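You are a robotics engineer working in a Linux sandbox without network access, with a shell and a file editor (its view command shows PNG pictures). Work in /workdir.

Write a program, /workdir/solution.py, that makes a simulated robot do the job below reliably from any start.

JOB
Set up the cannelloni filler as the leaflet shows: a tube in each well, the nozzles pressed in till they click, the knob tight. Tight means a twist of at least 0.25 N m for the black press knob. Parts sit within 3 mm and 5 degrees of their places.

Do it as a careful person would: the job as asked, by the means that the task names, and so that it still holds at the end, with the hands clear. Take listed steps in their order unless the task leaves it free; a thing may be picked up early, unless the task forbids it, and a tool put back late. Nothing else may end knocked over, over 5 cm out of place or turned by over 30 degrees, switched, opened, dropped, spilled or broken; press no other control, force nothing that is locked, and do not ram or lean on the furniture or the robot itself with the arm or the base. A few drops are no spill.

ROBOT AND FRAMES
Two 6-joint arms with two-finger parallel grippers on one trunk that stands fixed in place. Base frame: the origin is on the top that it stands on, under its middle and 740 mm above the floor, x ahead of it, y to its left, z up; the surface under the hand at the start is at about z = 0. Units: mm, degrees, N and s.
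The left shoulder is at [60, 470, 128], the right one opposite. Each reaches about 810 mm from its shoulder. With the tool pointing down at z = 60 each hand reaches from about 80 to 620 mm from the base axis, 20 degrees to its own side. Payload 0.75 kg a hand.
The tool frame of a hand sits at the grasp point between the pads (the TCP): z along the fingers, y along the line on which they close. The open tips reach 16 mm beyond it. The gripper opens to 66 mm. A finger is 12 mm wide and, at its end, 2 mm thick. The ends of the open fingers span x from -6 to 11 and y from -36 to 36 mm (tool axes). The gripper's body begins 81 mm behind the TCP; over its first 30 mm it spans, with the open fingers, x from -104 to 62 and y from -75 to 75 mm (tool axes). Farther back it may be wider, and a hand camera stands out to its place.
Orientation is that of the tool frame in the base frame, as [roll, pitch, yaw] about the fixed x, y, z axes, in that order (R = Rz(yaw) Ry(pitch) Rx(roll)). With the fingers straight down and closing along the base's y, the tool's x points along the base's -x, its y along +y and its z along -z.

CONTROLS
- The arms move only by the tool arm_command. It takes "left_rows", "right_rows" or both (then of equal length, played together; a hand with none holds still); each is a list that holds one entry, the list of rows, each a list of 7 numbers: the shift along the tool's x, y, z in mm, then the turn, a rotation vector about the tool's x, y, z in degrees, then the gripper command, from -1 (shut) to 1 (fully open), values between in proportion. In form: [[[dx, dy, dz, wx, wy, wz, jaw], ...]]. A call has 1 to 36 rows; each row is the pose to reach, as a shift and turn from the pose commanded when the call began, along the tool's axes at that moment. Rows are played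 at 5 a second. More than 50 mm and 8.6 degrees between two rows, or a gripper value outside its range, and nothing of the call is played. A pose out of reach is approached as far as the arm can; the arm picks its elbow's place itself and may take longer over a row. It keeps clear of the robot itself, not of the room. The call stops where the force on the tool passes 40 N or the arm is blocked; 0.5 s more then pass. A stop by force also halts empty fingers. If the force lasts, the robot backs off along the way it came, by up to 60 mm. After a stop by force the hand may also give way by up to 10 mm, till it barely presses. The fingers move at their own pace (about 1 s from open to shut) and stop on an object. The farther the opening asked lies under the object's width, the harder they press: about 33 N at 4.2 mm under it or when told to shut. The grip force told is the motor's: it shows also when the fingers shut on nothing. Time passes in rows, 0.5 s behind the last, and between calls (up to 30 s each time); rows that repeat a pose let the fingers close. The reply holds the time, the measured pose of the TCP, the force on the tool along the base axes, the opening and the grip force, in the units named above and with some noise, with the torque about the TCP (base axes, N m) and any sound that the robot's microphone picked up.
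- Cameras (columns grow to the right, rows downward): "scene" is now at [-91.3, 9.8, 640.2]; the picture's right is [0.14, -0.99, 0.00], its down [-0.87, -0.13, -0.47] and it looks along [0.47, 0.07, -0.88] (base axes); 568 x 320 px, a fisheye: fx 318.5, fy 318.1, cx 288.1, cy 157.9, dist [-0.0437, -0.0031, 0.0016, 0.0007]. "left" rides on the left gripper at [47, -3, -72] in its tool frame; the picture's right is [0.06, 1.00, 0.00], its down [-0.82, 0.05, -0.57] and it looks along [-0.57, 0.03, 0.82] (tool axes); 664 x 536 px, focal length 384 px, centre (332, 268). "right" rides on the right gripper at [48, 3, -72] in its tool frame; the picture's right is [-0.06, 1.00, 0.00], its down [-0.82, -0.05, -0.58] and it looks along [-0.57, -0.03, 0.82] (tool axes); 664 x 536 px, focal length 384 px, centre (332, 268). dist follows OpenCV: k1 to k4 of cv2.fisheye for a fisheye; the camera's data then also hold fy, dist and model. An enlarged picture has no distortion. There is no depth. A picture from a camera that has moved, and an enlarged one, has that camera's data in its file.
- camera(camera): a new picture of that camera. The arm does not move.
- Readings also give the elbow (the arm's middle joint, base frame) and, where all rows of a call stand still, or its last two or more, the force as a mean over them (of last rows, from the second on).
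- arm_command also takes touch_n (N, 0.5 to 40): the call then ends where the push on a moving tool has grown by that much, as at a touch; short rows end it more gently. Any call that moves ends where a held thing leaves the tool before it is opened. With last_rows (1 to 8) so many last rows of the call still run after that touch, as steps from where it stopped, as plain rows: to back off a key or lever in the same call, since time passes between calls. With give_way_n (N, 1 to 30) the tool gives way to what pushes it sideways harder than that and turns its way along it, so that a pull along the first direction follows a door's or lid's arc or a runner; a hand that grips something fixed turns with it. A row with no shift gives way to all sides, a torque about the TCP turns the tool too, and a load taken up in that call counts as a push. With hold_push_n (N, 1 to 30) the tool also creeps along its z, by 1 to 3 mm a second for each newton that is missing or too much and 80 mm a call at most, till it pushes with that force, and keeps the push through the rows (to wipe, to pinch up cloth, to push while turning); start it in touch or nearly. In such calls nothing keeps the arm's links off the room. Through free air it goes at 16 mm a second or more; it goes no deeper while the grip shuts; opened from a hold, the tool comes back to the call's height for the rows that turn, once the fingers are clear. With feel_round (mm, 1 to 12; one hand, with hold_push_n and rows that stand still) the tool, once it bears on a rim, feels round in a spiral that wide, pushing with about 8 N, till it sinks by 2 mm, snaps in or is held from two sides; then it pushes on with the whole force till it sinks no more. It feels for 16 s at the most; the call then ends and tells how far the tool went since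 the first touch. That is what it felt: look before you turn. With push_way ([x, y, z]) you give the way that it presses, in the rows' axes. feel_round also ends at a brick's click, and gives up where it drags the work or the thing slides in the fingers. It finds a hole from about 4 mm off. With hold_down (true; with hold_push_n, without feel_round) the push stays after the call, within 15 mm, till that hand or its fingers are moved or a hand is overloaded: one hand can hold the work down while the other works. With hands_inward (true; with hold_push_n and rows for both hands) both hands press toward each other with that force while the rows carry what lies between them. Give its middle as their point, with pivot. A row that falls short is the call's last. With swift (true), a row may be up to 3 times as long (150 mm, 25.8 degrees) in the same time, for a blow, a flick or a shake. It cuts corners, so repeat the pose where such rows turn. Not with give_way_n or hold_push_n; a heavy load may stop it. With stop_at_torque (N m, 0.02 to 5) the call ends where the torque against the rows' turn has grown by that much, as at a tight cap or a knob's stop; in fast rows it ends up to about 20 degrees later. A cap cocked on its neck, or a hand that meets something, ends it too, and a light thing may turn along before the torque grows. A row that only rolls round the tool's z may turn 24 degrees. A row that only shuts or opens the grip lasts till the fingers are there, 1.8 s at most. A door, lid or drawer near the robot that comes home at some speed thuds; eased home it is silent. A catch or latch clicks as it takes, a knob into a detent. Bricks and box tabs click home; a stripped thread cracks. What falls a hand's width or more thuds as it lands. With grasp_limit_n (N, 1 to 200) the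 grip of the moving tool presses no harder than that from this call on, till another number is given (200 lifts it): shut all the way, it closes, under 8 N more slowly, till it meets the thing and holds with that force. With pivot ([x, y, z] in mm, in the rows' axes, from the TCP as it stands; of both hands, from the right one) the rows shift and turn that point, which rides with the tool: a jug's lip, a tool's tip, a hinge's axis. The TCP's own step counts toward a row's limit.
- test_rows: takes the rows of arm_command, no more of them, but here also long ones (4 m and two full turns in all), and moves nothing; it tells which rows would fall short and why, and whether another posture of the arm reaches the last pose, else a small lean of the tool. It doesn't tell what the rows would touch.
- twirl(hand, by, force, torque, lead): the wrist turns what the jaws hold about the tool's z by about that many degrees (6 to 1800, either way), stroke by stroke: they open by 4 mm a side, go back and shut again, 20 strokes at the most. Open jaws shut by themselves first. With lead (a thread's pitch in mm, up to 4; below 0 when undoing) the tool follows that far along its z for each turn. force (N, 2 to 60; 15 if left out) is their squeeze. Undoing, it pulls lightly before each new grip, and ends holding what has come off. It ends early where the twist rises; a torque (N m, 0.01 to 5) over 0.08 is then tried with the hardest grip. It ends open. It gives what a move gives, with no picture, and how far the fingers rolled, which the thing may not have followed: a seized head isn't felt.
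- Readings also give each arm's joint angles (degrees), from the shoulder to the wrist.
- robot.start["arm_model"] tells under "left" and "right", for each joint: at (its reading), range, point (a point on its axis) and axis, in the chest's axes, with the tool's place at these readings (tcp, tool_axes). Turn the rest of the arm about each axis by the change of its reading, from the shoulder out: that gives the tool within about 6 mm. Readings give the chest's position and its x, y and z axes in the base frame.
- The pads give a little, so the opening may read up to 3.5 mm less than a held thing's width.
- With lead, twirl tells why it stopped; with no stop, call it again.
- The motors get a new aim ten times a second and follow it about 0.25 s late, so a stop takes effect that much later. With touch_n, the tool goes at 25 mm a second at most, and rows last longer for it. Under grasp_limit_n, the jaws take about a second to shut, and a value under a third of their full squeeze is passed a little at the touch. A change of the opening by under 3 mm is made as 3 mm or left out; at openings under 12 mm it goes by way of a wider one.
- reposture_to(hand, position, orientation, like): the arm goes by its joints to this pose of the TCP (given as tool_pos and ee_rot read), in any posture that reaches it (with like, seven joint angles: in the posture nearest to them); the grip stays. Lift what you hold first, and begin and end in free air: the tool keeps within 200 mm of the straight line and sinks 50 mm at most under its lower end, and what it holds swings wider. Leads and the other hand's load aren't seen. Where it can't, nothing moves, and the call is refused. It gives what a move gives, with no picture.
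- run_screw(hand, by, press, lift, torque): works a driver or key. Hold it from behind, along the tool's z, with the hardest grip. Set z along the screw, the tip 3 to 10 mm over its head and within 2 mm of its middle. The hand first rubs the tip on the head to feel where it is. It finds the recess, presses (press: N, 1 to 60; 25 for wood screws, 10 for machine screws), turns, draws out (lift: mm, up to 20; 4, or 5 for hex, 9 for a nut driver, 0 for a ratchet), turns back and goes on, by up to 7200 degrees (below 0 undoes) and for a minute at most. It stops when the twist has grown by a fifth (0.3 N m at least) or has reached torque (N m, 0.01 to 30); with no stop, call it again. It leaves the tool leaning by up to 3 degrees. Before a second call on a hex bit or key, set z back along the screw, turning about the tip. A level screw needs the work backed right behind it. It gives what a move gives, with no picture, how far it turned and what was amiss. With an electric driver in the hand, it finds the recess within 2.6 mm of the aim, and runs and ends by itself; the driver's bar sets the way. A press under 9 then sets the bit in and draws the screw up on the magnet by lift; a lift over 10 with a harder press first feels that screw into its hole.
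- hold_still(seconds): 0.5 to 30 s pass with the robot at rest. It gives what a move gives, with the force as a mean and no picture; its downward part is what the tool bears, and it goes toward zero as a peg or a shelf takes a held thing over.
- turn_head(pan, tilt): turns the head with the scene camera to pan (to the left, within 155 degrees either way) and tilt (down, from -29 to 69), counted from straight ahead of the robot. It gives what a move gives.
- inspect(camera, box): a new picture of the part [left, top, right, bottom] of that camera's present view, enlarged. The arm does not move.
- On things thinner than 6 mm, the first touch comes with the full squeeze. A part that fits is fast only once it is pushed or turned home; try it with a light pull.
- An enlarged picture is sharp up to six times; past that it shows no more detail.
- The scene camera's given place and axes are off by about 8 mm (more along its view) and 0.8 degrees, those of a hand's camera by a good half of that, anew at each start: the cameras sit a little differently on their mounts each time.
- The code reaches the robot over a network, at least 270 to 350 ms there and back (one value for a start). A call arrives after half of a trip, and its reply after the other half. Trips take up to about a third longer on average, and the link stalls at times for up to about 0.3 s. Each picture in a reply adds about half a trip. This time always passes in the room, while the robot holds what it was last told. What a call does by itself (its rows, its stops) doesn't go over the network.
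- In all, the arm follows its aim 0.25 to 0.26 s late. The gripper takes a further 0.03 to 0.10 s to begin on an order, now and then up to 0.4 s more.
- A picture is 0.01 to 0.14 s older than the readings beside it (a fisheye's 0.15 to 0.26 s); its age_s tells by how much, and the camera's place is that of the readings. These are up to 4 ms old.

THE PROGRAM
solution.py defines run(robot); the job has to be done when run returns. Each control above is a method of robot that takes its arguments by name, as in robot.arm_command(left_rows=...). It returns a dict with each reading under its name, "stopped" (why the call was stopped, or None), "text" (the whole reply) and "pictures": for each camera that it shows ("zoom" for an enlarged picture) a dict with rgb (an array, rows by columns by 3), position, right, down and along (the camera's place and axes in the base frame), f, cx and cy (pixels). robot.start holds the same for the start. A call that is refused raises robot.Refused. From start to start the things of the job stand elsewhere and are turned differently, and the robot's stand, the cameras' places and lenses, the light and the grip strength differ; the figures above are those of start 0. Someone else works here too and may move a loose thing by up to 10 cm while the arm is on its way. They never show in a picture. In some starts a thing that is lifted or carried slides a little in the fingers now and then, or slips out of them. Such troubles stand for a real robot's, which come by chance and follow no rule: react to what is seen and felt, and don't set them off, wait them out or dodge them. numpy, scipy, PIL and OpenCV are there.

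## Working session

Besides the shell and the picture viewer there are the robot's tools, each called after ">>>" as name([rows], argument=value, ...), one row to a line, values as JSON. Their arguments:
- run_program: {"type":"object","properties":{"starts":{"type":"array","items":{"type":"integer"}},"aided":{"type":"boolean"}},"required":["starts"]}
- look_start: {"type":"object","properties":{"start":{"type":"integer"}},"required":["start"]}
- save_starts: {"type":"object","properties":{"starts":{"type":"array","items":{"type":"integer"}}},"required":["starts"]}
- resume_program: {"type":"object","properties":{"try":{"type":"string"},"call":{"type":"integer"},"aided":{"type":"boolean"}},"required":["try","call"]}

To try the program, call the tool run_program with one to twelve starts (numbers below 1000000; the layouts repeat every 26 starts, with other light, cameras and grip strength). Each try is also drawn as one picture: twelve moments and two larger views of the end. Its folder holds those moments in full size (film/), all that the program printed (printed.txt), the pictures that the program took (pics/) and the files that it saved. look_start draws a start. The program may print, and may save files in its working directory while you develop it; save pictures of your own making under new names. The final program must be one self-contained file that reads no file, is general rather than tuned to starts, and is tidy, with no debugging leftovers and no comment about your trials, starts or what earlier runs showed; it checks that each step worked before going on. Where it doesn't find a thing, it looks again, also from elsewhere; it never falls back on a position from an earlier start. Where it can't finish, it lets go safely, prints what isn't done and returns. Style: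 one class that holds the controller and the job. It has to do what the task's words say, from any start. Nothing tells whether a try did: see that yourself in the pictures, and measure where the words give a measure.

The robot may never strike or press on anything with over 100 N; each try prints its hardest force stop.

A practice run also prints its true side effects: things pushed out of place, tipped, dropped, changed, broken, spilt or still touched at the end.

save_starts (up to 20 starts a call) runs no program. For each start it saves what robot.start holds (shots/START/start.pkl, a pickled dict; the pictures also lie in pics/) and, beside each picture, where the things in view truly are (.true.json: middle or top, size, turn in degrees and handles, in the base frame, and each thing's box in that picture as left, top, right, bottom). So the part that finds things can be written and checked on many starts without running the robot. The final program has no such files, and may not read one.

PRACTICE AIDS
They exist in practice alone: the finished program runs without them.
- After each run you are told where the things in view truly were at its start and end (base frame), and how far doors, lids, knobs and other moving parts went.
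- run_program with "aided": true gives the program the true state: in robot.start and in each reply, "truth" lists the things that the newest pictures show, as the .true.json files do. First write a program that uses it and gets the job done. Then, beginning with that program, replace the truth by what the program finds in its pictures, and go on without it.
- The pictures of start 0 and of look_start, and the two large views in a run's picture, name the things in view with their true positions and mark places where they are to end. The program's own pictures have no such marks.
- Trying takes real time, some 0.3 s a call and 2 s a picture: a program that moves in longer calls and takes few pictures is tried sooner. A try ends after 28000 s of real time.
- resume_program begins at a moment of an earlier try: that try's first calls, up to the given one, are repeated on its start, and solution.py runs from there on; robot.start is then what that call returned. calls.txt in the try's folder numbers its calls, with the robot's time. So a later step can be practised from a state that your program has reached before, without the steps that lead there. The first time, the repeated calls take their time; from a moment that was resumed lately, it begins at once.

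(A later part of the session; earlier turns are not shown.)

```bash
cd /workdir && cat src/4_see.py
```

```text
    # ---- Looking.

    def missing(self, kind):
        return SHAPES[kind].count - sum(thing.kind == kind for thing in self.things)

    def without(self, view, *left_out):
        """The view with all known things but these as what may hide something."""
        others = [(thing.shape, thing.pose) for thing in self.things if not any(thing is out for out in left_out)]
        return Record(**{**vars(view), 'blockers': view.blockers + others})

    def hand_view(self, arm):
        picture = self.robot.camera(camera=arm.hand)['pictures'][arm.hand]
        tool = self.tool(arm)
        if arm.held:
            arm.held.pose = tool @ inverse(arm.grip)
        others = [other for other in self.arms if other is not arm]
        return make_view(picture, tool @ arm.mount, [(fingers(self.width(arm)), tool)] + self.robot_parts(others))

    def head_views(self):
        """The whole table in three enlarged pictures of the head camera, with both arms out of the way."""
        for arm in self.arms:
            self.park(arm)
        if abs(np.array(self.reply['head pan, tilt']) - [0, self.head_tilt]).max() > 1:
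            self.reply = self.robot.turn_head(pan=0, tilt=self.head_tilt)
        views = []
        for left in (30, 154, 278):
            picture = self.robot.inspect(camera='scene', box=[left, 30, left + 260, 290])['pictures']['zoom']
            pose = shift(*picture['position'])
            pose[:3, :3] = np.c_[picture['right'], picture['down'], picture['along']]
            views.append(make_view(picture, self.head_error @ pose, self.robot_parts(self.arms)))
        return views

    def collides(self, shape, pose):
        """Whether a thing at the pose would stick in a wall or in another thing; off the table, in one of its kind."""
        skin = apply(pose, shape.skin)
        if skin[:, X].max() > self.table[1] + 15 or skin[:, Y].min() < self.table[2] - 15:
            return True
        others = [(thing.shape, thing.pose) for thing in self.things if thing.shape is shape or at_rest(shape, pose)]
        for other, where in others + self.robot_parts([]):
            between = inverse(where) @ pose
            if norm(apply(between, shape.centre) - other.centre) < shape.radius + other.radius:
                inner, outer = (s.centre + 0.75 * (s.skin - s.centre) for s in (shape, other))
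                if min(distance(other, apply(between, inner)).min(), distance(shape, apply(inverse(between), outer)).min()) < -0.5:
                    return True
                if norm(apply(between, shape.middle) - other.middle) < 18:
                    return True
        return False

    def on_table(self, view, kind, area):
        """Fits of a kind of thing as it is set out; a lost part may lie in any way, and has to show more plainly."""
        shape, lost = SHAPES[kind], kind in self.lost
        view.colours = {shape.colour: unexplained(view, shape)}
        if kind == 'leaflet':
            fits = [locate(view, shape, pose, about_middle(shape, pose), [7, 7, 3, 0.3, 0.3, 1.5], tries=1200)
                    for pose in sightings(view, shape, table_poses(view, shape, shape.rests, area, np.arange(-9, 10, 3)))]
        else:
            fits = [refine(view, shape, pose, about_middle(shape, pose), [4, 4, 0.5, 0.2, 0.2, 10], reaches=(5, 4, 3, 3, 2, 2))
                    for pose in sightings(view, shape, table_poses(view, shape, shape.rests[:None if lost else 1], area))]
        for fit in fits:
            fit.quality = quality(view, shape, fit)
            fit.sure = fit.quality > 0.55 or not lost
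        return fits

    def seated(self, view, kind):
        """Fits of a lost part that has dropped into one of its places. As these are few, less quality will do."""
        anchor, slots = self.slots(kind)
        fits = [locate(view, SHAPES[kind], seat, seat, [1.5, 1.5, 3, 1.5, 1.5, 8], blur=1.5, tries=1200) for seat in anchor.pose @ slots]
        for fit in fits:
            fit.quality, fit.sure = quality(view, SHAPES[kind], fit) + 0.15, True
        return [fit for fit in fits if fit.share > 0.66]

    def perched(self, view, kind):
        """Fits of a lost part that lies on other things, near where it was lost."""
        shape = SHAPES[kind]
        view.colours = {shape.colour: unexplained(view, shape, twins=True)}
        poses = sightings(view, shape, perched_poses(view, shape, self.supports(), area_round(self.lost[kind], 180)))
        fits = [locate(view, shape, pose, about_middle(shape, pose), [3, 3, 4, 4, 4, 10], blur=1.5, tries=1200) for pose in poses]
        for fit in fits:
            fit.quality, fit.sure = quality(view, shape, fit) - 0.05, False
        return [fit for fit in fits if fit.share > 0.66]

    def supports(self):
        return [(thing.shape, thing.pose) for thing in self.things if thing.kind != 'leaflet']

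    def discover(self, views, kinds, area=None, witnesses=()):
        """Adds the missing things of these kinds that the views show. Doubtful ones have to show in a witness, too."""
        for kind in filter(self.missing, kinds):
            shape, fits = SHAPES[kind], []
            for view in views:
                fits += self.on_table(self.without(view), kind, self.table if area is None else area)
                if kind in self.lost and kind == self.to_do()[0]:
                    fits += self.seated(self.without(view), kind)
                if kind in self.lost and witnesses:
                    fits += self.perched(self.without(view), kind)
            for fit in sorted(fits, key=lambda fit: -fit.quality):
                thing, middle = Record(kind=kind, shape=shape, pose=fit.pose, placed=False), apply(fit.pose, shape.middle)
                mirage = len(views) > 1 and any(kind == what and norm(middle - where) < 20 for what, where in self.mirages)
                if fit.quality < convincing(shape) or not self.missing(kind) or mirage or self.collides(shape, fit.pose):
                    continue
                if fit.sure or self.borne_out([view for view in witnesses if self.shown(view, thing) > 0.4], thing):
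                    self.things.append(thing)
                else:
                    self.hunches.append(middle)

    def borne_out(self, views, thing):
        fits = (self.refit(view, thing, 3) for view in views)
        return any(fit.quality > convincing(thing.shape) and norm(fit.change[:2]) < 10 for fit in fits)

    def measure_table(self, views):
        """Takes the table's extent from its colour."""
        spots = grid([-60, 1000, -900, 900], 10).reshape(180, -1, 3)
        green = np.any([has_colour(view, 'green', spots) for view in views], 0)
        xs, ys = spots[0, green.sum(0) > 15, X], spots[green.sum(1) > 15, 0, Y]
        if len(xs) > 40 and len(ys) > 60:
            self.table = np.array([xs.min(), xs.max(), ys.min(), ys.max()])

    def refit(self, view, thing, spread):
        """Fits a loose thing, about spread mm from where it is thought to be."""
        view = self.without(view, thing)
        rise, lean = (1.0, 0.4) if at_rest(thing.shape, thing.pose) else (spread, spread)
        fit = locate(view, thing.shape, thing.pose, about_middle(thing.shape, thing.pose),
                     [spread, spread, rise, lean, lean, 2 * spread], blur=spread / 3, tries=1200)
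        fit.quality = quality(view, thing.shape, fit)
        return fit

    def shown(self, view, thing):
        """The share of a thing that the view should show."""
        return in_sight(self.without(view, thing), apply(thing.pose, thing.shape.marks)).mean()

    def survey(self, views=None):
        """Forgets the loose parts that are no longer where they were, and finds all that the head camera shows."""
        views = views or self.head_views()
        for thing in [thing for kind in STEPS for thing in self.loose(kind)]:
            telling = [view for view in views if self.shown(view, thing) > 0.6]
            if telling and not self.borne_out(telling, thing):
                self.forget(thing)
        self.hunches = []
        self.discover(views, LARGE_FIRST)
        return views

    def forget(self, thing):
        self.things = [other for other in self.things if other is not thing]
        self.lost[thing.kind] = apply(thing.pose, thing.shape.middle)

    def viewpoints(self, arm, point, ranges, gap):
        """Joint angles from which the hand camera has the point in the free upper part of its picture."""
        azimuth, tilt, lean, away = (v.ravel() for v in np.meshgrid(AZIMUTHS[::2], (5, 20, 35), (-20, 0, 20), ranges))
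        tools = turn(Z, azimuth) @ turn(Y, 180 + tilt) @ turn(X, lean)
        seen = apply(tools @ arm.mount, [0, 0, 0]) + away[:, None] * ((tools @ arm.mount)[:, :3, :3] @ [0, -0.37, 0.93])
        q = self.solve(arm, shift(*(point - seen).T) @ tools)
        q = q[joint_margin(q - arm.offset) > 4]
        gaps, heights = self.clearance(arm, q, FULL_OPENING)
        return q[(gaps > gap) & (heights > 115)]

    def doubts(self, views):
        """Spots on the table and on the things, and how much each is worth a look after these views."""
        spots = grid(self.table, 15)
        spots[:, Z] = relief([(thing.shape, thing.pose) for thing in self.things if thing.kind != 'leaflet'],
                             self.table)(spots[:, X], spots[:, Y]).clip(0) + 10
        for shape, pose in [(thing.shape, thing.pose) for thing in self.things] + self.robot_parts([]):
            spots = spots[distance(shape, apply(inverse(pose), spots)) > 8]
        spots = spots[(spots[:, X] > 0) & (np.min([norm(spots - shoulder(hand), axis=1) for hand in SIDE], 0) < 720)]
        doubt = np.where(np.any([in_sight(self.without(view), spots) for view in views], 0), 0.01, 1.0)
        doubt /= 1 + (norm(spots - self.base.pose[:3, 3], axis=1) / 200) ** 2
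        for place in [self.lost[kind] for kind in filter(self.missing, self.lost)] + self.hunches[:3]:
            doubt += 0.5 / (1 + (norm((spots - place)[:, :2], axis=1) / 100) ** 4)
        return spots, doubt

    def search(self, views=None):
        """Looks for missing parts: with the head camera, then with the hands where that one can't see."""
        views = self.survey(views)
        spots, doubt = self.doubts(views)
        for _ in range(14):
            if not any(map(self.missing, STEPS)):
                return
            best = spots[np.argmax([doubt[norm(spots - spot, axis=1) < 70].sum() for spot in spots])]
            options = [(arm, q) for arm in self.arms for q in self.viewpoints(arm, best, (220, 300), 20)]
            arm, q = max(options, key=lambda option: self.prospect(*option, spots, doubt), default=(None, None))
            if arm and self.attempt(self.travel, arm, q, FULL_OPENING):
                view = self.hand_view(arm)
                self.discover([view], LARGE_FIRST, witnesses=views)
                views = views + [view]
                doubt[in_sight(self.without(view), spots)] *= 0.05
            doubt[norm(spots - best, axis=1) < 40] *= 0.2
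        self.mirages = []
        for kind in filter(self.missing, STEPS):
            self.lost[kind] = self.base.pose[:3, 3]

    def prospect(self, arm, q, spots, doubt):
        """How much doubt about the spots a picture from these joint angles would settle."""
        tool = self.tool(arm, q)
        view = Record(pose=tool @ arm.mount, f=384, centre=np.array([332, 268]), rgb=np.empty((330, 664, 0)), blockers=[])
        likely = np.argsort(-doubt)[:120]
        return doubt[likely][in_sight(self.without(view), spots[likely])].sum()

    def loose(self, kind):
        return [thing for thing in self.things if thing.kind == kind and not thing.placed]

    # ---- Calibration.

    def note(self, arm, view, fit, of_base):
        """Keeps a measured pose of the base or of the fingers for the calibration."""
        floor = np.diag(1 / np.square([0.4, 0.4, 0.5, 0.15, 0.15, 0.15]))
        values, vectors = np.linalg.eigh(floor - floor @ np.linalg.solve(floor + fit.information, floor))
        self.evidence.append(Record(arm=arm, reading=self.reading(arm), seen=inverse(view.pose) @ fit.pose, of_base=of_base,
                                    weight=(vectors * np.sqrt(values.clip(0))).T))

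    def calibrate(self):
        """Fits the base's place and each arm's joint offsets, stand and camera mount to the evidence."""
        groups = [(arm, [e for e in self.evidence if e.arm is arm]) for arm in self.arms]
        groups = [(arm, group) for arm, group in groups if group]
        prior = np.r_[20, 20, 5, np.tile([1, 0.8, 0.8, 3, 3, 3, 1, 1, 1, 3, 2, 4.3, 0.4, 0.4, 0.4], 2)]
        first = self.first_base

        def adopt(x):
            self.base.pose = shift(*x[:2]) @ first @ turn(Z, x[2])
            for arm, values in zip(self.arms, x[3:].reshape(2, 15)):
                arm.offset, arm.stand, arm.mount = values[:6], values[6:9], CAMERA_MOUNT[arm.hand] @ twist(values[9:])

        def misfit(x):
            adopt(x)
            errors = []
            for arm, group in groups:
                base = inverse(self.tool(arm, np.array([e.reading for e in group]) + arm.offset)) @ self.base.pose
                wanted = inverse(arm.mount) @ np.where([[[e.of_base]] for e in group], base, np.eye(4))
                gaps = untwist(inverse(np.array([e.seen for e in group])) @ wanted)
                errors.append((np.array([e.weight for e in group]) @ gaps[..., None])[..., 0])
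            return np.vstack(errors)

        before = [arm.offset.copy() for arm in self.arms]
        x, trust = np.zeros(33), 1.0
        for _ in range(7 if groups else 0):
            errors = misfit(x)
            slopes = np.array([(trust * (misfit(x + 0.01 * unit) - errors)).ravel() / 0.01 for unit in np.eye(33)])
            x -= np.linalg.solve(slopes @ slopes.T + np.diag(prior ** -2), slopes @ (trust * errors).ravel() + x / prior ** 2)
            trust = (1 + (norm(misfit(x), axis=1, keepdims=True) / 6) ** 2) ** -0.5
        adopt(x)
        for arm, offset in zip(self.arms, before):
            arm.goal = arm.goal + arm.offset - offset

    def calibrate_arm(self, arm):
        """Looks at the base from several postures; the first pictures also show where the fingers are."""
        options = self.viewpoints(arm, apply(self.base.pose, [0, 0, 20]), (230, 300), 28)
        spread = options * [1, 1, 0.7, 1, 1.3, 0.5]
        chosen = [np.argmin(norm(spread - spread.mean(0), axis=1))]
        while len(chosen) < 10:
            chosen.append(np.argmax(norm(spread[:, None] - spread[chosen], axis=2).min(1)))
        chosen[1:6] = sorted(chosen[1:6], key=lambda i: options[i, 5])
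        good, finger_views = 0, 0
        for q in options[chosen]:
            self.travel(arm, q, FULL_OPENING)
            view = self.hand_view(arm)
            fit = locate(self.without(view, self.base), self.base.shape, self.base.pose, view.pose,
                         np.array([9, 9, 9, 3, 3, 5]) * (1 if good < 3 else 0.5), blur=4.0, tries=6000)
            if fit.share > 0.78 and fit.count > 150:
                self.note(arm, view, fit, True)
                good += 1
            if finger_views < 3:
                view.blockers = []
                fit = locate(view, fingers(self.width(arm)), self.tool(arm), view.pose, [3, 2, 4, 0.4, 0.4, 0.4], blur=0.8)
                if fit.share > 0.75:
                    self.note(arm, view, fit, False)
                    finger_views += 1
            self.calibrate()
            if good == 6:
                return
        if good < 4:
            raise RuntimeError('the %s camera does not make out the base' % arm.hand)

    def prepare(self):
        """Gets the arms out of the way, finds everything on the table and calibrates arms and cameras."""
        for arm in self.arms:
            self.follow(arm, [arm.goal - [0, 18, 0, 0, 0, 0], PARKED], 42.0)
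            self.restate_order(arm)
        for tilt in (62, 57, 65):
            self.things, self.head_tilt = [], tilt
            views = self.head_views()
            self.measure_table(views)
            self.discover(views, FIXTURES)
            if not any(map(self.missing, FIXTURES)):
                break
        if self.missing('base'):
            raise RuntimeError("the filler's base is not in sight")
        self.base = self.the('base')
        self.first_base = shift(*self.base.pose[:2, 3]) @ turn(Z, untwist(self.base.pose)[5])
        self.survey(views)
        for arm in self.arms:
            self.calibrate_arm(arm)
        fits = [locate(view, self.base.shape, self.base.pose, view.pose, [8, 8, 12, 0.8, 0.8, 0.8], blur=3.0) for view in views]
        self.head_error = self.base.pose @ inverse(max(fits, key=lambda fit: fit.merit).pose)
        for view in views:
            view.pose = self.head_error @ view.pose
        self.things, self.lost = [self.base], {}
        self.measure_table(views)
        self.discover(views, FIXTURES)
        self.search(views)
        self.ready = True
```

```bash
cd /workdir && sed -n 1,330p src/5_job.py
```

```text
    # ---- Planning how to take a part and where to put it.

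    def the(self, kind):
        return next(thing for thing in self.things if thing.kind == kind)

    def seats(self, kind):
        """The places of a kind of part, in the base's frame."""
        return [shift(x, y, PARTS[kind].seat) for x, y in (six(WELL_CIRCLE) if SHAPES[kind].count == 6 else [(0, 0)])]

    def slots(self, kind):
        """The thing that the kind of part is fitted to, and the free places in its frame."""
        anchor = self.the(PARTS[kind].on)
        places = shift(z=-PARTS[anchor.kind].seat if anchor.kind in PARTS else 0) @ self.seats(kind)
        taken = [thing.pose[:2, 3] for thing in self.things if thing.kind == kind and thing.placed]
        return anchor, [place for place in places if all(norm((anchor.pose @ place)[:2, 3] - spot) > 20 for spot in taken)]

    def on_filler(self, shape, pose):
        return norm((apply(pose, shape.middle) - self.base.pose[:3, 3])[:2]) < 100 and not at_rest(shape, pose)

    def grips(self, kind, tilts, height=None):
        """Poses of the tool in the part's frame, by lean and by azimuth, and a cost for each lean."""
        part = PARTS[kind]
        sides = (1, -1) if part.aside else (1,)
        leans = [shift(0, side * part.aside, height or part.height) @ turn(Y, 180 + tilt) @ shift(*-PAD)
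                 for tilt in tilts for side in sides]
        return turn(Z, AZIMUTHS) @ np.array(leans)[:, None], np.repeat(0.3 * np.arange(len(tilts)), len(sides))[:, None]

    def effort(self, arm, stages, opening, leeway):
        """A cost for going through the stages, each an array of tool poses: infinite where the arm can't."""
        q = self.solve(arm, np.array(stages))
        margin, dread = joint_margin(q - arm.offset).min(0), self.dread(arm, stages[0])
        room = np.where((margin > -leeway) & (dread < 2.2), 30.0, -np.inf)
        for stage in q:
            free = room > 2 - leeway
            if free.any():
                room[free] = np.minimum(room[free], self.clearance(arm, stage[free], opening)[0])
        cost = 10 / room.clip(2, 12) + 6 / (margin.clip(0) + 3) + (2 - room).clip(0) + (-margin).clip(0) + 3 * dread
        cost += 0.25 * (28 - q[0, ..., 2]).clip(0)  # nearly stretched, the arm overshoots
        return np.where(room > 2 - leeway, cost, np.inf)

    def dread(self, arm, tools):
        """About how many setbacks the arm has had with its tool in such a pose."""
        count = np.zeros(tools.shape[:-2])
        for snag in [pose for which, pose in self.snags if which is arm]:
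            alike = np.exp(((tools[..., :3, :3] * snag[:3, :3]).sum((-1, -2)) - 3) / 0.2)
            count += alike * (norm(tools[..., :2, 3] - snag[:2, 3], axis=-1) < 40)
        return count

    def pick_effort(self, arm, kind, tools, leeway=0.0):
        part = PARTS[kind]
        stages = [tools @ shift(z=-back) for back in (0, STANDOFF / 2, STANDOFF)] + [shift(z=25) @ tools]
        return self.effort(arm, stages, part.width + part.slack, leeway) + 6 * abs(tools[..., Z, Y])

    def place_effort(self, arm, kind, tools, leeway=0.0):
        part = PARTS[kind]
        heights = np.linspace(0, self.hover(kind), 2 + int(self.hover(kind) / 35))
        stages = [shift(z=height) @ tools for height in heights] + [tools @ shift(z=-28)]
        return self.effort(arm, stages, part.width + 9, leeway)

    def hover(self, kind):
        """How high over its seat a part is held for the last look."""
        return (ROD_TOP + 10 if kind == 'barrel' else PARTS[kind].entry + 14) - PARTS[kind].seat

    def stances(self, kind, pose):
        """The poses that a part may be taken to have: some can go in with either end up."""
        return [pose, overturned(SHAPES[kind], pose)] if SHAPES[kind].reversible and tilt_of(pose) > 45 else [pose]

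    def placements(self, kind):
        """For each arm and free place: the cost of each grip for putting the part there. Awkward places come first."""
        anchor, slots = self.slots(kind)
        grips, penalty = self.grips(kind, PARTS[kind].tilts)
        period = 6 if kind == 'disc' else 1
        options = []
        for slot in slots:
            costs = [self.place_effort(arm, kind, anchor.pose @ slot @ grips) + penalty for arm in self.arms]
            costs = [np.tile(cost.reshape(len(cost), -1, period).min(1), len(AZIMUTHS) // period) for cost in costs]
            ease = sum(np.isfinite(cost).any(1).sum() for cost in costs)
            options += [Record(arm=arm, slot=slot, cost=cost + 0.5 * ease) for arm, cost in zip(self.arms, costs)]
        return options

    def direct_plans(self, kind, pose, placements):
        """The ways to take a part at the pose straight to a place, each the best of its sort."""
        grips = self.grips(kind, PARTS[kind].tilts)[0]
        plans = []
        for stance in self.stances(kind, pose):
            for arm in self.arms:
                wanted = [option for option in placements if option.arm is arm and np.isfinite(option.cost).any()]
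                picks = self.pick_effort(arm, kind, stance @ grips) if wanted else None
                for option in wanted:
                    cost = picks + option.cost
                    best = np.unravel_index(cost.argmin(), cost.shape)
                    if np.isfinite(cost[best]):
                        plans.append(Record(cost=cost[best], arm=arm, stance=stance, grip=grips[best], leeway=0.0, slot=option.slot))
        return plans

    def free_spots(self, kind, thing):
        """Poses in which the part could be laid on the table, the roomiest within both arms' reach first."""
        shape = SHAPES[kind]
        spots = grid([110, 480, -390, 400], 30) + [0, 0, 5]
        others = [(other.shape, other.pose) for other in self.things if other is not thing] + self.robot_parts([])
        room = np.min([distance(other, apply(inverse(pose), spots)) for other, pose in others], 0) - norm(shape.skin[:, :2], axis=1).max()
        merit = room.clip(None, 70) - 0.15 * np.max([norm(spots - shoulder(hand), axis=1) for hand in SIDE], 0)
        chosen = []
        for i in np.argsort(-merit):
            if room[i] > 25 and all(norm(spots[i] - spots[j]) > 55 for j in chosen):
                chosen.append(i)
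        rest = shape.rests[0]
        if tilt_of(thing.pose) > 125:  # upside down, it first has to come onto its side
            rest = (100, -apply(resting(shape, (100, 0)), shape.skin)[:, Z].min())
        return [shift(*spots[i, :2]) @ resting(shape, rest, yaw) for i in chosen[:14] for yaw in range(0, 360, 45 if rest[0] else 360)]

    def relay_picks(self, thing, leeway=0.0):
        """The best grips for moving a part, for each arm and stance that has one. With leeway, any grip is tried."""
        kind = thing.kind
        grips, penalty = self.grips(kind, RELAY_TILTS if tilt_of(thing.pose) > 45 else PARTS[kind].tilts + (20, 0))
        if leeway:
            top = thing.shape.skin[:, Z].max()
            grips, penalty = np.vstack([self.grips(kind, ALL_TILTS, height)[0] for height in (None, top - 11, top / 2 + 1)]), 0
        picks = []
        for arm in self.arms:
            for stance in self.stances(kind, thing.pose):
                cost = self.pick_effort(arm, kind, stance @ grips, leeway) + penalty / 3
                rows = np.isfinite(cost).any(1)
                picks += [Record(arm=arm, stance=stance, grips=grips[rows], cost=cost[rows], leeway=leeway)] * bool(rows.any())
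        return picks

    def relay_plan(self, thing, picks, placements):
        """A way to lay the part where, and so that, it can then be taken straight to a place."""
        kind, home = thing.kind, thing.pose
        plans = []
        for spot in self.free_spots(kind, thing) if picks else []:
            thing.pose = spot
            onward = 0.0
            if at_rest(thing.shape, spot):
                onward = min((plan.cost for plan in self.direct_plans(kind, spot, placements)), default=np.inf)
            for pick in picks if np.isfinite(onward) else []:
                cost = pick.cost + self.pick_effort(pick.arm, kind, spot @ pick.grips).min(1, keepdims=True) + onward
                best = np.unravel_index(cost.argmin(), cost.shape)
                if np.isfinite(cost[best]):
                    plans.append(Record(cost=cost[best], arm=pick.arm, stance=pick.stance, grip=pick.grips[best],
                                        leeway=pick.leeway, thing=thing, slot=None, spot=spot))
            if len(plans) >= 6:
                break
        thing.pose = home
        return cheapest(plans)

    def early_plan(self, kind):
        """A way to move a later part out of a corner that the growing filler would close."""
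        present, plans = self.things, []
        for later in STEPS[STEPS.index(kind) + 1:]:
            built = [Record(kind=earlier, shape=SHAPES[earlier], pose=self.base.pose @ seat, placed=True)
                     for earlier in STEPS[:STEPS.index(later)] for seat in self.seats(earlier)]
            for thing in self.loose(later):
                near = norm(thing.pose[:2, 3] - self.base.pose[:2, 3]) < 190 + thing.shape.radius
                picks = self.relay_picks(thing) if near else []
                if picks:
                    self.things = built + present
                    now, then = (min((pick.cost.min() for pick in some), default=np.inf) for some in (picks, self.relay_picks(thing)))
                    if then > now + 2.5:
                        plans.append(self.relay_plan(thing, picks, self.placements(later)))
                    self.things = present
        return cheapest(plans)

    def plan(self, kind):
        """The best way to get on with a kind of part: straight to a place, else by way of the table, else with less room."""
        placements, loose = self.placements(kind), self.loose(kind)
        loose = [thing for thing in loose if self.on_filler(thing.shape, thing.pose)] or loose
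        plan = cheapest(Record(thing=thing, **vars(plan)) for thing in loose for plan in self.direct_plans(kind, thing.pose, placements))
        for leeway in (0, 0.5, 2.5, 5):
            plan = plan or cheapest(self.relay_plan(thing, self.relay_picks(thing, leeway), placements) for thing in loose)
        return plan

    # ---- Taking a part.

    def look_round(self, arm, thing):
        """Measures a part and its neighbours from close by."""
        view = self.hand_view(arm)
        middle = apply(thing.pose, thing.shape.middle)
        fit = self.refit(view, thing, 5)
        if thing.kind == 'knob':  # from afar it looks the same with either side up
            thing.pose = overturned(thing.shape, thing.pose)
            fit = max(fit, self.refit(view, thing, 5), key=lambda fit: fit.merit)
        if fit.share < 0.62 or fit.count < 35:
            self.forget(thing)
            self.mirages.append((thing.kind, middle))
            self.discover([view], [thing.kind], area_round(middle, 120))
            raise RuntimeError('the %s is not where it was' % thing.kind)
        thing.pose = fit.pose
        for other in [other for kind in STEPS for other in self.loose(kind) if other is not thing]:
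            if norm(other.pose[:3, 3] - middle) < 160 + other.shape.radius and self.shown(view, other) > 0.7:
                fit = self.refit(view, other, 4)
                if fit.share > 0.75 and fit.count > 40:
                    other.pose = fit.pose

    def pick(self, plan):
        arm, thing, part = plan.arm, plan.thing, PARTS[plan.thing.kind]
        self.travel(arm, self.solve(arm, plan.stance @ plan.grip @ shift(z=-STANDOFF)), part.width + part.slack)
        believed = thing.pose
        self.look_round(arm, thing)
        stance = thing.pose @ inverse(believed) @ plan.stance
        if tilt_of(stance) < 45 and thing.kind != 'disc':
            stance = stance @ turn(Z, -untwist(inverse(plan.stance) @ stance)[5])
        spins = np.array([0, -4, 4, -8, 8, -14, 14, -20, 20] if thing.kind != 'disc' else [0, -3, 3])
        grips = turn(Z, spins) @ plan.grip
        cost = self.pick_effort(arm, thing.kind, stance @ grips, plan.leeway + 1.5) + 0.03 * abs(spins)
        if not np.isfinite(cost.min()):
            return False
        grip = grips[cost.argmin()]
        tool = stance @ grip
        self.trim(arm)
        if norm(apply(inverse(tool) @ self.tool(arm), PAD)[:2] - PAD[:2]) > 25:
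            self.cross(arm, self.solve(arm, tool @ shift(z=-STANDOFF)))
        self.glide(arm, tool @ shift(z=-26))
        self.trim(arm)
        self.glide(arm, tool, 8.0)
        if norm(apply(self.tool(arm), PAD) - apply(tool, PAD)) > 7:
            raise RuntimeError('something is in the way of the fingers')
        self.settle(arm, PAD, apply(tool, PAD), 0.9, 1.3)
        self.set_jaws(arm, 0.0, grasp_limit_n=part.force)
        if not self.holds(arm, thing):
            raise RuntimeError('the fingers missed the %s' % thing.kind)
        arm.held, arm.grip = thing, inverse(stance) @ self.tool(arm)
        arm.grip = arm.grip @ shift(y=apply(inverse(arm.grip), apply(grip, PAD))[Y])
        self.lift(arm)
        self.measure_grip(arm, self.hand_view(arm))
        return True

    def lift(self, arm):
        """Raises the held part straight up, off the table or out of the filler."""
        thing, height = arm.held, 25.0
        pose = self.tool(arm) @ inverse(arm.grip)
        if self.on_filler(thing.shape, pose):
            height = max(PARTS[thing.kind].seat + self.hover(thing.kind) - apply(pose, thing.shape.skin)[:, Z].min(), 3)
        self.glide(arm, shift(z=height) @ self.tool(arm, arm.goal), 8.0)

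    # ---- Putting a part down.

    def measure_grip(self, arm, view):
        """Finds how the held part sits in the fingers."""
        thing, tool = arm.held, self.tool(arm)
        view, pads = self.without(view, thing), tool @ shift(*PAD)
        fit = refine(view, thing.shape, thing.pose, pads, [1.2, 0.5, 1.2, 0.5, 0.6, 0.5], reaches=(5, 4, 3, 3, 2, 2))
        for sigma, blur, tries in (([2.5, 0.7, 2.5, 1.5, 4, 1.5], 1.2, 2500), ([7, 1, 9, 4, 12, 4], 2.0, 8000)):
            if fit.share < 0.75:
                fit = max(fit, locate(view, thing.shape, thing.pose, pads, sigma, blur, tries), key=lambda fit: fit.share)
        if fit.share > 0.5:
            thing.pose, arm.grip = fit.pose, inverse(fit.pose) @ tool
        return fit.share > 0.5

    def measure_anchor(self, view, anchor):
        """The pose of a part of the filler as this arm in this posture sees it."""
        if anchor.kind == 'disc':
            return self.measure_disc(view)
        view = self.without(view, anchor)
        if anchor is self.base:
            fit = refine(view, anchor.shape, anchor.pose, anchor.pose, [0.8, 0.8, 0.6, 0.15, 0.15, 0.2])
        else:
            fit = locate(view, anchor.shape, anchor.pose, anchor.pose, [1.2, 1.2, 0.8, 0.15, 0.15, 3], blur=1.5, tries=1200)
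        return fit.pose if fit.share > 0.6 and fit.count > 40 else anchor.pose

    def measure_disc(self, view, rim=True):
        """As measure_anchor. The disc has play on its rod, so its turn is taken up for good."""
        disc, nozzles = self.the('disc'), [thing for thing in self.things if thing.kind == 'nozzle' and thing.placed]
        holes = apply(disc.pose, np.c_[six(WELL_CIRCLE), np.zeros(6)])
        shape = nozzle_disc([norm(holes - nozzle.pose[:3, 3], axis=1).argmin() for nozzle in nozzles], rim)
        fit = locate(self.without(view, disc, *nozzles), shape, disc.pose, disc.pose, [1.2, 1.2, 1, 0.2, 0.2, 3], blur=1.5, tries=1200)
        if fit.share < 0.6 or fit.count < 40:
            return disc.pose
        disc.pose = disc.pose @ turn(Z, fit.change[5])
        return fit.pose

    def skew(self, disc):
        """By how much a pose of the disc is turned from where its holes lie over the wells."""
        return (untwist(inverse(self.base.pose) @ disc)[5] + 30) % 60 - 30

    def put(self, arm, slot):
        """Fits the held part into its place."""
        thing = arm.held
        kind, part = thing.kind, PARTS[thing.kind]
        anchor, hover = self.slots(kind)[0], self.hover(kind)
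        spins = turn(Z, np.arange(0, 360, 60 if kind == 'disc' else 5.0))
        slot = self.best_spin(arm, anchor.pose, slot @ spins)
        self.travel(arm, self.solve(arm, shift(z=hover) @ anchor.pose @ slot @ arm.grip, 17))
        self.sounds = ''
        for attempt in range(6):
            view = self.hand_view(arm)
            self.measure_grip(arm, view)
            seen = self.measure_anchor(view, anchor)
            seat = shift(*apply(turn(Z, 100 * attempt), [0.5 * attempt * (attempt > 1), 0, 0])) @ seen @ slot
            gate = shift(z=part.entry - part.seat + 5) @ seat
            self.trim(arm)
            self.glide(arm, gate @ arm.grip, 10.0)
            self.settle(arm, inverse(arm.grip)[:3, 3], gate[:3, 3], 0.7, 2.8)
            if kind == 'nozzle':
                done = self.press(arm, seat, seen @ turn(Z, -self.skew(seen)) @ slot)
            else:
                done = self.lower(arm, seat) and self.is_down(arm, seat)
            if done:
                break
            self.glide(arm, shift(z=hover) @ seat @ arm.grip, 10.0)
        else:
            raise RuntimeError('the %s does not go in' % kind)
        if kind == 'barrel':
            self.square(arm)
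        self.let_go(arm)
        self.check(arm, thing, seen @ slot, anchor, slot)

    def best_spin(self, arm, frame, places):
        cost = self.place_effort(arm, arm.held.kind, frame @ places @ arm.grip, 5.0)
        if not np.isfinite(cost.min()):
            raise RuntimeError('the %s cannot be put in as it is held' % arm.held.kind)
        return places[cost.argmin()]

    def lower(self, arm, seat):
        """Lowers the held part from the gate to its seat, and tells whether it got there."""
        kind, part = arm.held.kind, PARTS[arm.held.kind]
        foot, depth = inverse(arm.grip)[:3, 3], part.entry - part.seat
        for k, height in enumerate(np.linspace(depth - 8, -1.5, 2 + int(depth / 45))):
            if k == 0 or depth < 20:
                self.nudge(arm, foot, seat[:3, 3] + [0, 0, height])
            else:
                self.glide(arm, shift(z=height) @ seat @ arm.grip, 6.0)
            limit = seat[Z, 3] + height + (10 if k else 4.5)
            if kind == 'barrel' and k == 0 or part.entry == ROD_TOP and apply(self.tool(arm), foot)[Z] > limit:
                self.wiggle(arm, foot)
            if apply(self.tool(arm), foot)[Z] > limit:
                return False
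        return True
```

```bash
cd /workdir && sed -n 330,610p src/5_job.py; cat dev/tail.py
```

```text
    def is_down(self, arm, seat):
        self.measure_grip(arm, self.hand_view(arm))
        return arm.held.pose[Z, 3] - seat[Z, 3] < 4.5

    def press(self, arm, seat, true_seat):
        """Pushes the held nozzle home till it clicks, and leaves it over its tube: the disc turns with it."""
        if not self.lower(arm, seat):
            return False
        foot, rest, aside = inverse(arm.grip)[:3, 3], arm.order, 0.0
        round_ = np.cross([0, 0, 1], seat[:3, 3] - self.base.pose[:3, 3]) / WELL_CIRCLE
        for force in (7, 12, 16, 20, 23, 26, 28, 29):
            if 'snap' in self.sounds:
                break
            aside = np.clip(aside + 1.2 * round_ @ (true_seat[:3, 3] - apply(self.tool(arm), foot)), -7, 7)
            self.push(arm, foot, aside * round_ - [0, 0, force], rest)
        self.push(arm, foot, np.zeros(3), rest)
        if 'snap' not in self.sounds:
            return False
        for _ in range(4):
            self.trim(arm)
            place = apply(self.tool(arm), foot)
            error = round_ @ (true_seat[:3, 3] - place)
            if abs(error) < 0.9:
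                break
            self.nudge(arm, foot, place + error * round_)
        return True

    def square(self, arm):
        """Turns the disc by the held, seated barrel till its nozzles stand over the wells."""
        for _ in range(5):
            disc = self.measure_disc(self.hand_view(arm), rim=False)
            if abs(self.skew(disc)) < 1.1:
                break
            self.trim(arm)
            self.glide(arm, disc @ turn(Z, -self.skew(disc)) @ shift(z=-1) @ inverse(disc) @ self.tool(arm), 3.0)

    def let_go(self, arm):
        thing = arm.held
        thing.pose, arm.held = self.tool(arm) @ inverse(arm.grip), None
        self.set_jaws(arm, PARTS[thing.kind].width + 9)
        self.glide(arm, self.tool(arm, arm.goal) @ shift(z=-STANDOFF), 10.0)

    def check(self, arm, thing, seat, anchor, slot):
        """Looks whether a part that was let go sits in its place. The barrel has to be seen whole for that."""
        limits, square = [4.5, 4, 4], True
        if thing.kind == 'barrel':
            options = self.viewpoints(arm, apply(seat, thing.shape.middle), (190, 220, 250), 20)
            self.travel(arm, options[norm(options - arm.goal, axis=1).argmin()], FULL_OPENING)
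        view = self.hand_view(arm)
        if thing.kind == 'barrel':
            disc = self.measure_disc(view, rim=False)
            seat, limits, square = disc @ slot, [3, 2.6, 3], abs(self.skew(disc)) < 2.5
        fit = locate(self.without(view, thing), thing.shape, seat, seat, [1.5, 1.5, 2.5, 1, 1, 2], blur=1.2)
        if fit.share < 0.7:
            wider = locate(self.without(view, thing), thing.shape, seat, seat, [5, 5, 8, 8, 8, 5], blur=2.0, tries=8000)
            fit = wider if wider.share > fit.share + 0.12 else fit
        errors = np.array([norm(fit.change[:2]), abs(fit.change[Z]), norm(fit.change[3:5])])
        thing.pose = fit.pose
        thing.placed = thing.kind == 'nozzle' or bool(fit.share > 0.48 and (errors < limits).all() and square)
        if not thing.placed:
            if fit.share < 0.6:
                self.forget(thing)
            raise RuntimeError('the %s is not in its place' % thing.kind)
        if thing.kind == 'nozzle':
            self.measure_anchor(view, anchor)
        thing.pose = anchor.pose @ slot @ turn(Z, fit.change[5])

    def lay(self, arm, spots):
        """Sets the held part down on the table, at the handiest of the spots."""
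        thing = arm.held
        places = (np.array(spots)[:, None] @ turn(Z, AZIMUTHS)).reshape(-1, 4, 4)
        cost = self.pick_effort(arm, thing.kind, places @ arm.grip, 4.0)
        if not np.isfinite(cost.min()):
            raise RuntimeError('the %s cannot be set down as it is held' % thing.kind)
        spot = places[cost.argmin()]
        self.travel(arm, self.solve(arm, shift(z=25) @ spot @ arm.grip))
        self.measure_grip(arm, self.hand_view(arm))
        middle, target = apply(inverse(arm.grip), thing.shape.middle), apply(spot, thing.shape.middle)
        self.trim(arm)
        self.glide(arm, shift(z=7) @ spot @ arm.grip, 8.0)
        self.trim(arm)
        self.nudge(arm, middle, target - [0, 0, 1])
        self.let_go(arm)
        thing.pose = shift(*(apply(thing.pose, thing.shape.middle) - target)[:2]) @ spot
        if not at_rest(thing.shape, spot):
            self.forget(thing)
            self.search()

    # ---- Tightening the knob.

    def over_knob(self, arm, knob):
        """The tool's pose round the knob with the wrist wound back, and as nearly along the rod as the arm reaches."""
        point = apply(knob.pose, [0, 0, PARTS['knob'].height])
        x, y, _ = point - shoulder(arm.hand)
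        leans = turn(Z, np.degrees(np.arctan2(y, x))) @ turn(Y, 180 - np.arange(0, 6, 0.25))
        q = self.solve(arm, shift(*point) @ leans @ shift(*-AXLE))
        q[:, 5] = arm.offset[5] - SIDE[arm.hand] * STROKE / 2
        return self.tool(arm, q[np.argmax(joint_margin(q - arm.offset) > 0)])

    def roll(self, arm, angle, step, **options):
        """Turns the tool about its axis, clockwise as seen from behind, by about step degrees a row."""
        change = SIDE[arm.hand] * angle * np.eye(6)[5]
        arm.goal = arm.goal + change
        self.send(arm, arm.order + np.linspace(0, 1, 2 + int(abs(angle) / step))[1:, None] * change, **options)

    def measure_knob(self, arm, knob):
        view = self.without(self.hand_view(arm), knob, self.base)
        fits = [locate(view, knob.shape, knob.pose @ turn(Z, spin), knob.pose, [1.2, 1.2, 1.5, 0.4, 0.4, 5], blur=1.2, tries=600)
                for spin in (0, 15, 30)]
        fit = max(fits, key=lambda fit: fit.merit)
        if fit.share < 0.45:
            raise RuntimeError('the knob is not to be seen on the rod')
        knob.pose = shift(*fit.pose[:3, 3]) @ turn(Z, untwist(fit.pose)[5])

    def torque(self, arm):
        return self.reply[arm.hand + '_wrist_torque'][Z]

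    def wound(self, arm):
        """How far the wrist is turned clockwise from its middle."""
        return SIDE[arm.hand] * self.reading(arm)[5]

    def snug(self, arm):
        """Turns the knob on in small steps while it resists, and tells whether it came tight."""
        self.set_jaws(arm, 0.0, grasp_limit_n=200)
        for step in range(20):
            self.roll(arm, 3.5, 2)
            if self.torque(arm) > KNOB_TWIST:
                return True
            if step > 2 and self.torque(arm) < 0.14 or self.wound(arm) > 160:
                break
        return False

    def stroke(self, arm):
        """Grips the knob, turns it through the wrist's range and lets go. Tells whether it came tight."""
        self.set_jaws(arm, 0.0, grasp_limit_n=12)
        if not self.holds(arm, self.the('knob')):
            raise RuntimeError('the fingers missed the knob')
        self.nudge(arm, AXLE, apply(self.tool(arm, arm.goal), AXLE) - [0, 0, 1])
        tight = False
        for _ in range(8):
            if tight or self.wound(arm) > STROKE / 2 - 8:
                break
            self.roll(arm, min(STROKE / 2 - self.wound(arm), STROKE / 2), 7, stop_at_torque=0.14)
            tight = bool(self.reply['stopped'] or self.torque(arm) > 0.18) and self.snug(arm)
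        self.relax(arm)
        self.set_jaws(arm, PARTS['knob'].width + PARTS['knob'].slack)
        return tight

    def tighten(self):
        """Runs the knob down the rod, stroke by stroke, till it is tight on the piston."""
        knob, part = self.the('knob'), PARTS['knob']
        arm = min(self.arms, key=lambda arm: norm(shoulder(arm.hand) - knob.pose[:3, 3]))
        self.travel(arm, self.solve(arm, self.over_knob(arm, knob) @ shift(x=-30, z=-15)), part.width + part.slack)
        for _ in range(14):
            self.measure_knob(arm, knob)
            tool = self.over_knob(arm, knob)
            error = apply(tool, AXLE) - apply(self.tool(arm), AXLE)
            if norm(error[:2]) > 1.8 or abs(error[Z]) > 3.5 or tilt_of(inverse(tool) @ self.tool(arm)) > 1.5:
                self.glide(arm, tool, 8.0)
                self.settle(arm, AXLE, apply(tool, AXLE), 1.5, 4.0)
            self.relax(arm)
            tight = self.stroke(arm)
            if tight:
                break
            for angle in [-STROKE / 4 - self.wound(arm) / 2] * 2:
                self.roll(arm, angle, 20)
        self.measure_knob(arm, knob)
        self.follow(arm, self.raised(arm, arm.goal, 35), 10.0)
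        self.tight = tight and knob.pose[Z, 3] < KNOB_DOWN + 3
        if not self.tight:
            raise RuntimeError('the knob does not come down tight')

    # ---- The steps.

    def remaining(self, kind):
        return SHAPES[kind].count - sum(thing.kind == kind and thing.placed for thing in self.things)

    def advance(self, kind):
        """Brings one part to its place, or to where it can be taken better."""
        if not self.loose(kind):
            self.search()
        plan = self.early_plan(kind) or self.plan(kind)
        if not plan:
            self.snags = []
            raise RuntimeError('no way to take a %s' % kind)
        if self.pick(plan):
            if plan.slot is None:
                self.lay(plan.arm, [plan.spot])
            else:
                self.put(plan.arm, plan.slot)

    def back_off(self, arm):
        """Relieves an arm and draws it out of a tight spot."""
        if arm.held and not self.holds(arm, arm.held):
            arm.held.pose = self.tool(arm) @ inverse(arm.grip)
            self.forget(arm.held)
            arm.held = None
        arm.goal, arm.bias = self.joints(arm), np.zeros(6)
        if arm.held:
            self.lift(arm)
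        elif self.clearance(arm, arm.goal[None], self.width(arm))[0][0] < 15:
            if self.width(arm) > 2 and arm.opening < self.width(arm) + 4:
                self.set_jaws(arm, min(self.width(arm) + 9, FULL_OPENING))
            self.glide(arm, self.tool(arm) @ shift(z=-STANDOFF), 10.0)

    def empty_hand(self, arm):
        self.back_off(arm)
        if arm.held:
            self.lay(arm, self.free_spots(arm.held.kind, arm.held))

    def set_down(self, arm):
        """Lowers the held part onto whatever lies under it, and lets go."""
        for _ in range(30):
            target = shift(z=-10) @ self.tool(arm, arm.goal)
            self.glide(arm, target, 4.0)
            if self.tool(arm)[Z, 3] > target[Z, 3] + 6:
                break
        self.let_go(arm)

    def recover(self):
        """Empties the hands after a setback and looks over the table again."""
        self.snags += [(arm, self.tool(arm)) for arm in self.arms if not self.parked(arm)]
        for arm in self.arms:
            self.empty_hand(arm)
        if self.ready:
            self.search()

    def to_do(self):
        """The steps that aren't done yet, in their order."""
        return ['preparing'] * (not self.ready) + [kind for kind in STEPS if self.remaining(kind)] + ['tightening'] * (not self.tight)

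    def attempt(self, action, *arguments):
        """Tells whether an action went through without a setback."""
        try:
            action(*arguments)
        except (RuntimeError, self.robot.Refused) as setback:
            print('Setback: %s.' % setback)
            return False
        return True

    def take(self, step):
        if step == 'preparing':
            self.prepare()
        elif step == 'tightening':
            self.tighten()
        else:
            self.advance(step)

    def finish(self):
        """Leaves both hands open, empty and clear of the work."""
        for arm in self.arms:
            if arm.held and not self.attempt(self.empty_hand, arm):
                self.attempt(self.set_down, arm)
            for _ in range(2):
                if self.attempt(self.park, arm):
                    break
                self.attempt(self.back_off, arm)

    def work(self):
        tries, setbacks, upset = Counter(), Counter(), False
        while self.to_do():
            step = self.to_do()[0]
            if setbacks[step] > 9 or tries[step] > 40:
                break
            upset = not ((not upset or self.attempt(self.recover)) and self.attempt(self.take, step))
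            tries[step] += 1
            setbacks[step] += upset
        self.finish()
        left = ['%d %s' % (self.remaining(step), step) if step in STEPS else step for step in self.to_do()]
        print('Not done: %s.' % ', '.join(left) if left else 'The filler is set up.')


def run(robot):
    Filler(robot).work()


# ======== DEV ONLY
import os, pickle, time, traceback, re
np.set_printoptions(precision=1, suppress=True, linewidth=200)
DEV = Record(calls=0, n=0, log=None, truth={}, ctx='')
def say(*a):
    DEV.log.write('%3d %s\n' % (DEV.calls, ' '.join(str(x) for x in a))); DEV.log.flush()
DEV.drop_in = None; DROP = {}; DEV.drops = Counter()
DEV.last = ''; _print = print
def print(*a):
    DEV.last = ' '.join(str(x) for x in a); _print('[%d]' % DEV.calls, DEV.last[:150])
    if DEV.last.startswith('Setback'): say('SETBACK', DEV.last)
class Proxy:
    def __init__(s, robot): s.r = robot; s.start = robot.start; s.Refused = robot.Refused; os.makedirs('tape', exist_ok=True); pickle.dump(robot.start, open('tape/0000.pkl', 'wb'))
    def __getattr__(s, name):
        def call(**kw):
            if name == 'arm_command' and DEV.drop_in is not None:
                key = next(k for k in kw if k.endswith('_rows')); rows = kw[key][0]; n = DEV.drop_in
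                if len(rows) > n:
                    DEV.drop_in = None; say('DROP', DEV.drop_kind, 'row', n)
                    jaw = min(1, 2 * (PARTS[DEV.drop_kind].width + 14) / 66 - 1)
                    n = min(n, 33); rows = (rows + [rows[-1]] * 3)[:n + 3]
                    call(**{key: [rows[:n] + [row[:6] + [jaw] for row in rows[n:]]]})
                    r = dict(call(**{key: [[[0, 0, 0, 0, 0, 0, jaw]] * 3]})); r['stopped'] = 'let go for a test'
                    return r
                DEV.drop_in -= len(rows)
            r = getattr(s.r, name)(**kw); DEV.calls += 1
            pickle.dump((DEV.calls, name, kw, r), open('tape/%04d.pkl' % DEV.calls, 'wb'))
            extra = [l for l in r['text'].split('\n') if not re.match(r'(time|left_|right_|chest|head pan|taken$|.*stops so far|.* joints allow|.* times; it has)', l)]
            if extra or r['stopped']: say('  TEXT', name, r['stopped'], ' | '.join(extra)[:600])
            if r.get('truth'): DEV.truth = r['truth']
            return r
        return call
def name_of(shape): return next((k for k in SHAPES if SHAPES[k] is shape), 'fingers' if shape.hulls else 'disc')
def overlay(view, shape, fit, guess, tag):
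    im = (255 * (view.rgb / 255.) ** .75).astype(np.uint8)
    for pose, c, r in ((guess, (255, 255, 0), 0), (fit.pose, (255, 0, 255), 1)):
        for u in project(view, apply(pose, outline(view, shape, pose)[:, :3]))[0]: cv2.circle(im, tuple(int(x) for x in u.round()), r, c, -1)
    DEV.n += 1; label = '%03d_%d_%s_%s' % (DEV.calls, DEV.n, tag, name_of(shape))
    cv2.putText(im, '%s %.2f %d' % (label, fit.share, fit.count), (4, im.shape[0] - 8), 0, .6, (255, 255, 0), 2)
    cv2.imwrite('ov/%s.jpg' % label, im[..., ::-1])
    say('  fit', tag, name_of(shape), 'share %.2f n %d' % (fit.share, fit.count), fit.change)
def _wrap_fit(f):
    def g(view, shape, guess, *a, **k):
        fit = f(view, shape, guess, *a, **k); who = traceback.extract_stack()[-2].name
        if who not in ('<genexpr>', 'sightings', 'locate', 'table_fits', '<listcomp>', 'seated', 'perched') and not (who == 'refit' and view.rgb.shape[0] == 568): overlay(view, shape, fit, guess, who)
        return fit
    return g
locate, refine = _wrap_fit(locate), _wrap_fit(refine)
class Dev(Filler):
    def send(self, arm, orders, **o):
        before = arm.order
        try: super().send(arm, orders, **o)
        finally:
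            h = arm.hand; who = [f.name for f in traceback.extract_stack()[-6:-1] if f.name not in ('follow', 'send', '_')][-2:]
            say('/'.join(who), h[0], len(orders), 'pad', apply(self.tool(arm), PAD), 'err', apply(self.tool(arm), PAD) - apply(self.tool(arm, arm.goal), PAD), 'dq', np.array2string(self.joints(arm) - arm.goal, precision=2),
                'F', np.array(self.reply[h + '_ft_force']), 'w', self.width(arm), self.reply[h + '_finger_force'])
            pickle.dump(dict(call=DEV.calls, hand=h, who=who, before=before, order=arm.order, read=self.reading(arm), way=arm.way, held=arm.held and arm.held.kind,
                             wrench=self.reply[h + '_ft_force'] + self.reply[h + '_wrist_torque']), DEV.servo); DEV.servo.flush()
    def lift(self, arm):
        k = arm.held.kind
        if traceback.extract_stack()[-2].name == 'pick' and DEV.drops[k] < DROP.get(k, (0, 0))[1] and DEV.dice.random() < DROP[k][0]:
            DEV.drop_kind = k; DEV.drop_in = int(DEV.dice.integers(3, 22) if DEV.dice.random() < 0.6 else DEV.dice.integers(22, 48)); DEV.drops[k] += 1
        super().lift(arm)
    def measure_anchor(self, view, anchor):
        k = next((a.held.kind for a in self.arms if a.held), None)
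        if k in HOVER and not DEV.drops['hover', k]: DEV.drops['hover', k] = 1; DEV.drop_kind = k; DEV.drop_in = 0
        return super().measure_anchor(view, anchor)
    def let_go(self, arm):
        DEV.drop_in = None; super().let_go(arm)
    def holds(self, arm, thing):
        return super().holds(arm, thing) and self.reply[arm.hand + '_finger_force'] > 0.5 if DROP else super().holds(arm, thing)
    def discover(self, views, kinds, *a, **k):
        n = len(self.things); t = time.process_time(); super().discover(views, kinds, *a, **k)
        for th in self.things[n:] if self.ready else []: say('FOUND', th.kind, apply(th.pose, th.shape.middle), 'tilt %.0f' % tilt_of(th.pose), traceback.extract_stack()[-2].name, '%.0fs' % (time.process_time() - t))
    def search(self, views=None):
        super().search(views)
        if self.ready: say('TRUTH', *['%s%s t%s' % (t['name'].split()[-1][:3], np.array(t['centre']).astype(int), t.get('tilt')) for t in DEV.truth or [] if t['name'].split()[-1] in self.lost])
    def restate_order(self, arm):
        super().restate_order(arm); say('restate', arm.hand, self.reply[arm.hand + '_joint angles'])
    def calibrate(self):
        super().calibrate()
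        if self.evidence: a = self.evidence[-1].arm; say('  calib', self.base.pose[:2, 3], a.offset, a.stand, untwist(inverse(CAMERA_MOUNT[a.hand]) @ a.mount))
    def skew(self, d):
        v = super().skew(d); say('  skew %.1f' % v); return v
    def plan(self, kind):
        t = time.process_time(); p = super().plan(kind)
        say('PLAN', kind, '%.1fs' % (time.process_time() - t), p and (p.arm.hand, p.thing.pose[:3, 3], 'tilt %.0f' % (180 - tilt_of(p.grip)), 'cost %.1f' % p.cost, 'slot' if p.slot is not None else 'RELAY', (p.slot if p.slot is not None else p.spot)[:3, 3]))
        return p
    def early_plan(self, kind):
        t = time.process_time(); p = super().early_plan(kind)
        if p: say('EARLY', p.thing.kind, '%.1fs' % (time.process_time() - t), p.arm.hand, p.thing.pose[:3, 3], 'tilt %.0f' % (180 - tilt_of(p.grip)), 'cost %.1f' % p.cost, p.spot[:3, 3])
        return p
    def survey(self, views=None):
        v = super().survey(views); say('SURVEY', *['%s%s' % (t.kind[:3], apply(t.pose, t.shape.middle).round().astype(int)) for t in self.things if not t.placed]); return v
    def recover(self):
        say('RECOVER', DEV.last)
        super().recover()
    def roll(self, arm, angle, step, **o):
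        super().roll(arm, angle, step, **o); say('   >> roll %.0f' % angle, 'q3 %.1f q6 %.1f' % tuple(self.reading(arm)[[2, 5]]), 'tilt %.1f' % (180 - tilt_of(self.tool(arm))), 'T', self.reply[arm.hand + '_wrist_torque'][2])
    def take(self, kind):
        d = dict(vars(self)); d.pop('robot'); d.pop('reply'); d.pop('prepare', None)
        things = [t.shape for t in self.things]
        for t in self.things: t.shape = None
        pickle.dump(d, open('ck/%d.pkl' % DEV.calls, 'wb'))
        for t, s in zip(self.things, things): t.shape = s
        say('ADVANCE', kind, 'cpu %.0f' % time.process_time(), 'wall %.0f' % (time.time() - DEV.t0))
        super().take(kind)
def run(robot):
    os.makedirs('ov', exist_ok=True); os.makedirs('ck', exist_ok=True); DEV.log = open('log.txt', 'w'); DEV.servo = open('servo.pkl', 'wb'); DEV.t0 = time.time()
    job = Dev(Proxy(robot)); DEV.dice = np.random.default_rng(SEED + int(robot.start['pictures']['scene']['rgb'].sum()) if robot.start.get('pictures') else SEED)
    try:
        if RESUME:
            vars(job).update(pickle.load(open('/workdir/runs/%s/ck/%d.pkl' % RESUME, 'rb'))); DEV.calls = RESUME[1]
            for t in job.things: t.shape = SHAPES[t.kind]
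            job.ready = True
        job.work()
    except Exception:
        say(traceback.format_exc()); print('FAILED at call', DEV.calls, traceback.format_exc().split('\n')[-2])
    print('placed', sum(t.placed for t in job.things), 'cpu %.0f wall %.0f' % (time.process_time(), time.time() - DEV.t0))
def _finder(name):
    f = getattr(Filler, name)
    def g(self, view, kind, *a):
        fits = f(self, view, kind, *a); good = [x for x in fits if x.quality > 0.3 and not self.collides(SHAPES[kind], x.pose)]
        if good and kind in self.lost: say('  CAND', name, kind, *['%s t%.0f sh%.2f n%d q%.2f;' % (apply(x.pose, SHAPES[kind].middle).round().astype(int), tilt_of(x.pose), x.share, x.count, x.quality) for x in good])
        return fits
    setattr(Dev, name, g)
for _n in ('on_table', 'seated', 'perched'): _finder(_n)
SKIP = (); SEED = 0; HOVER = ()
_remaining = Filler.remaining
Dev.remaining = lambda self, kind: 0 if kind in SKIP else _remaining(self, kind)
```

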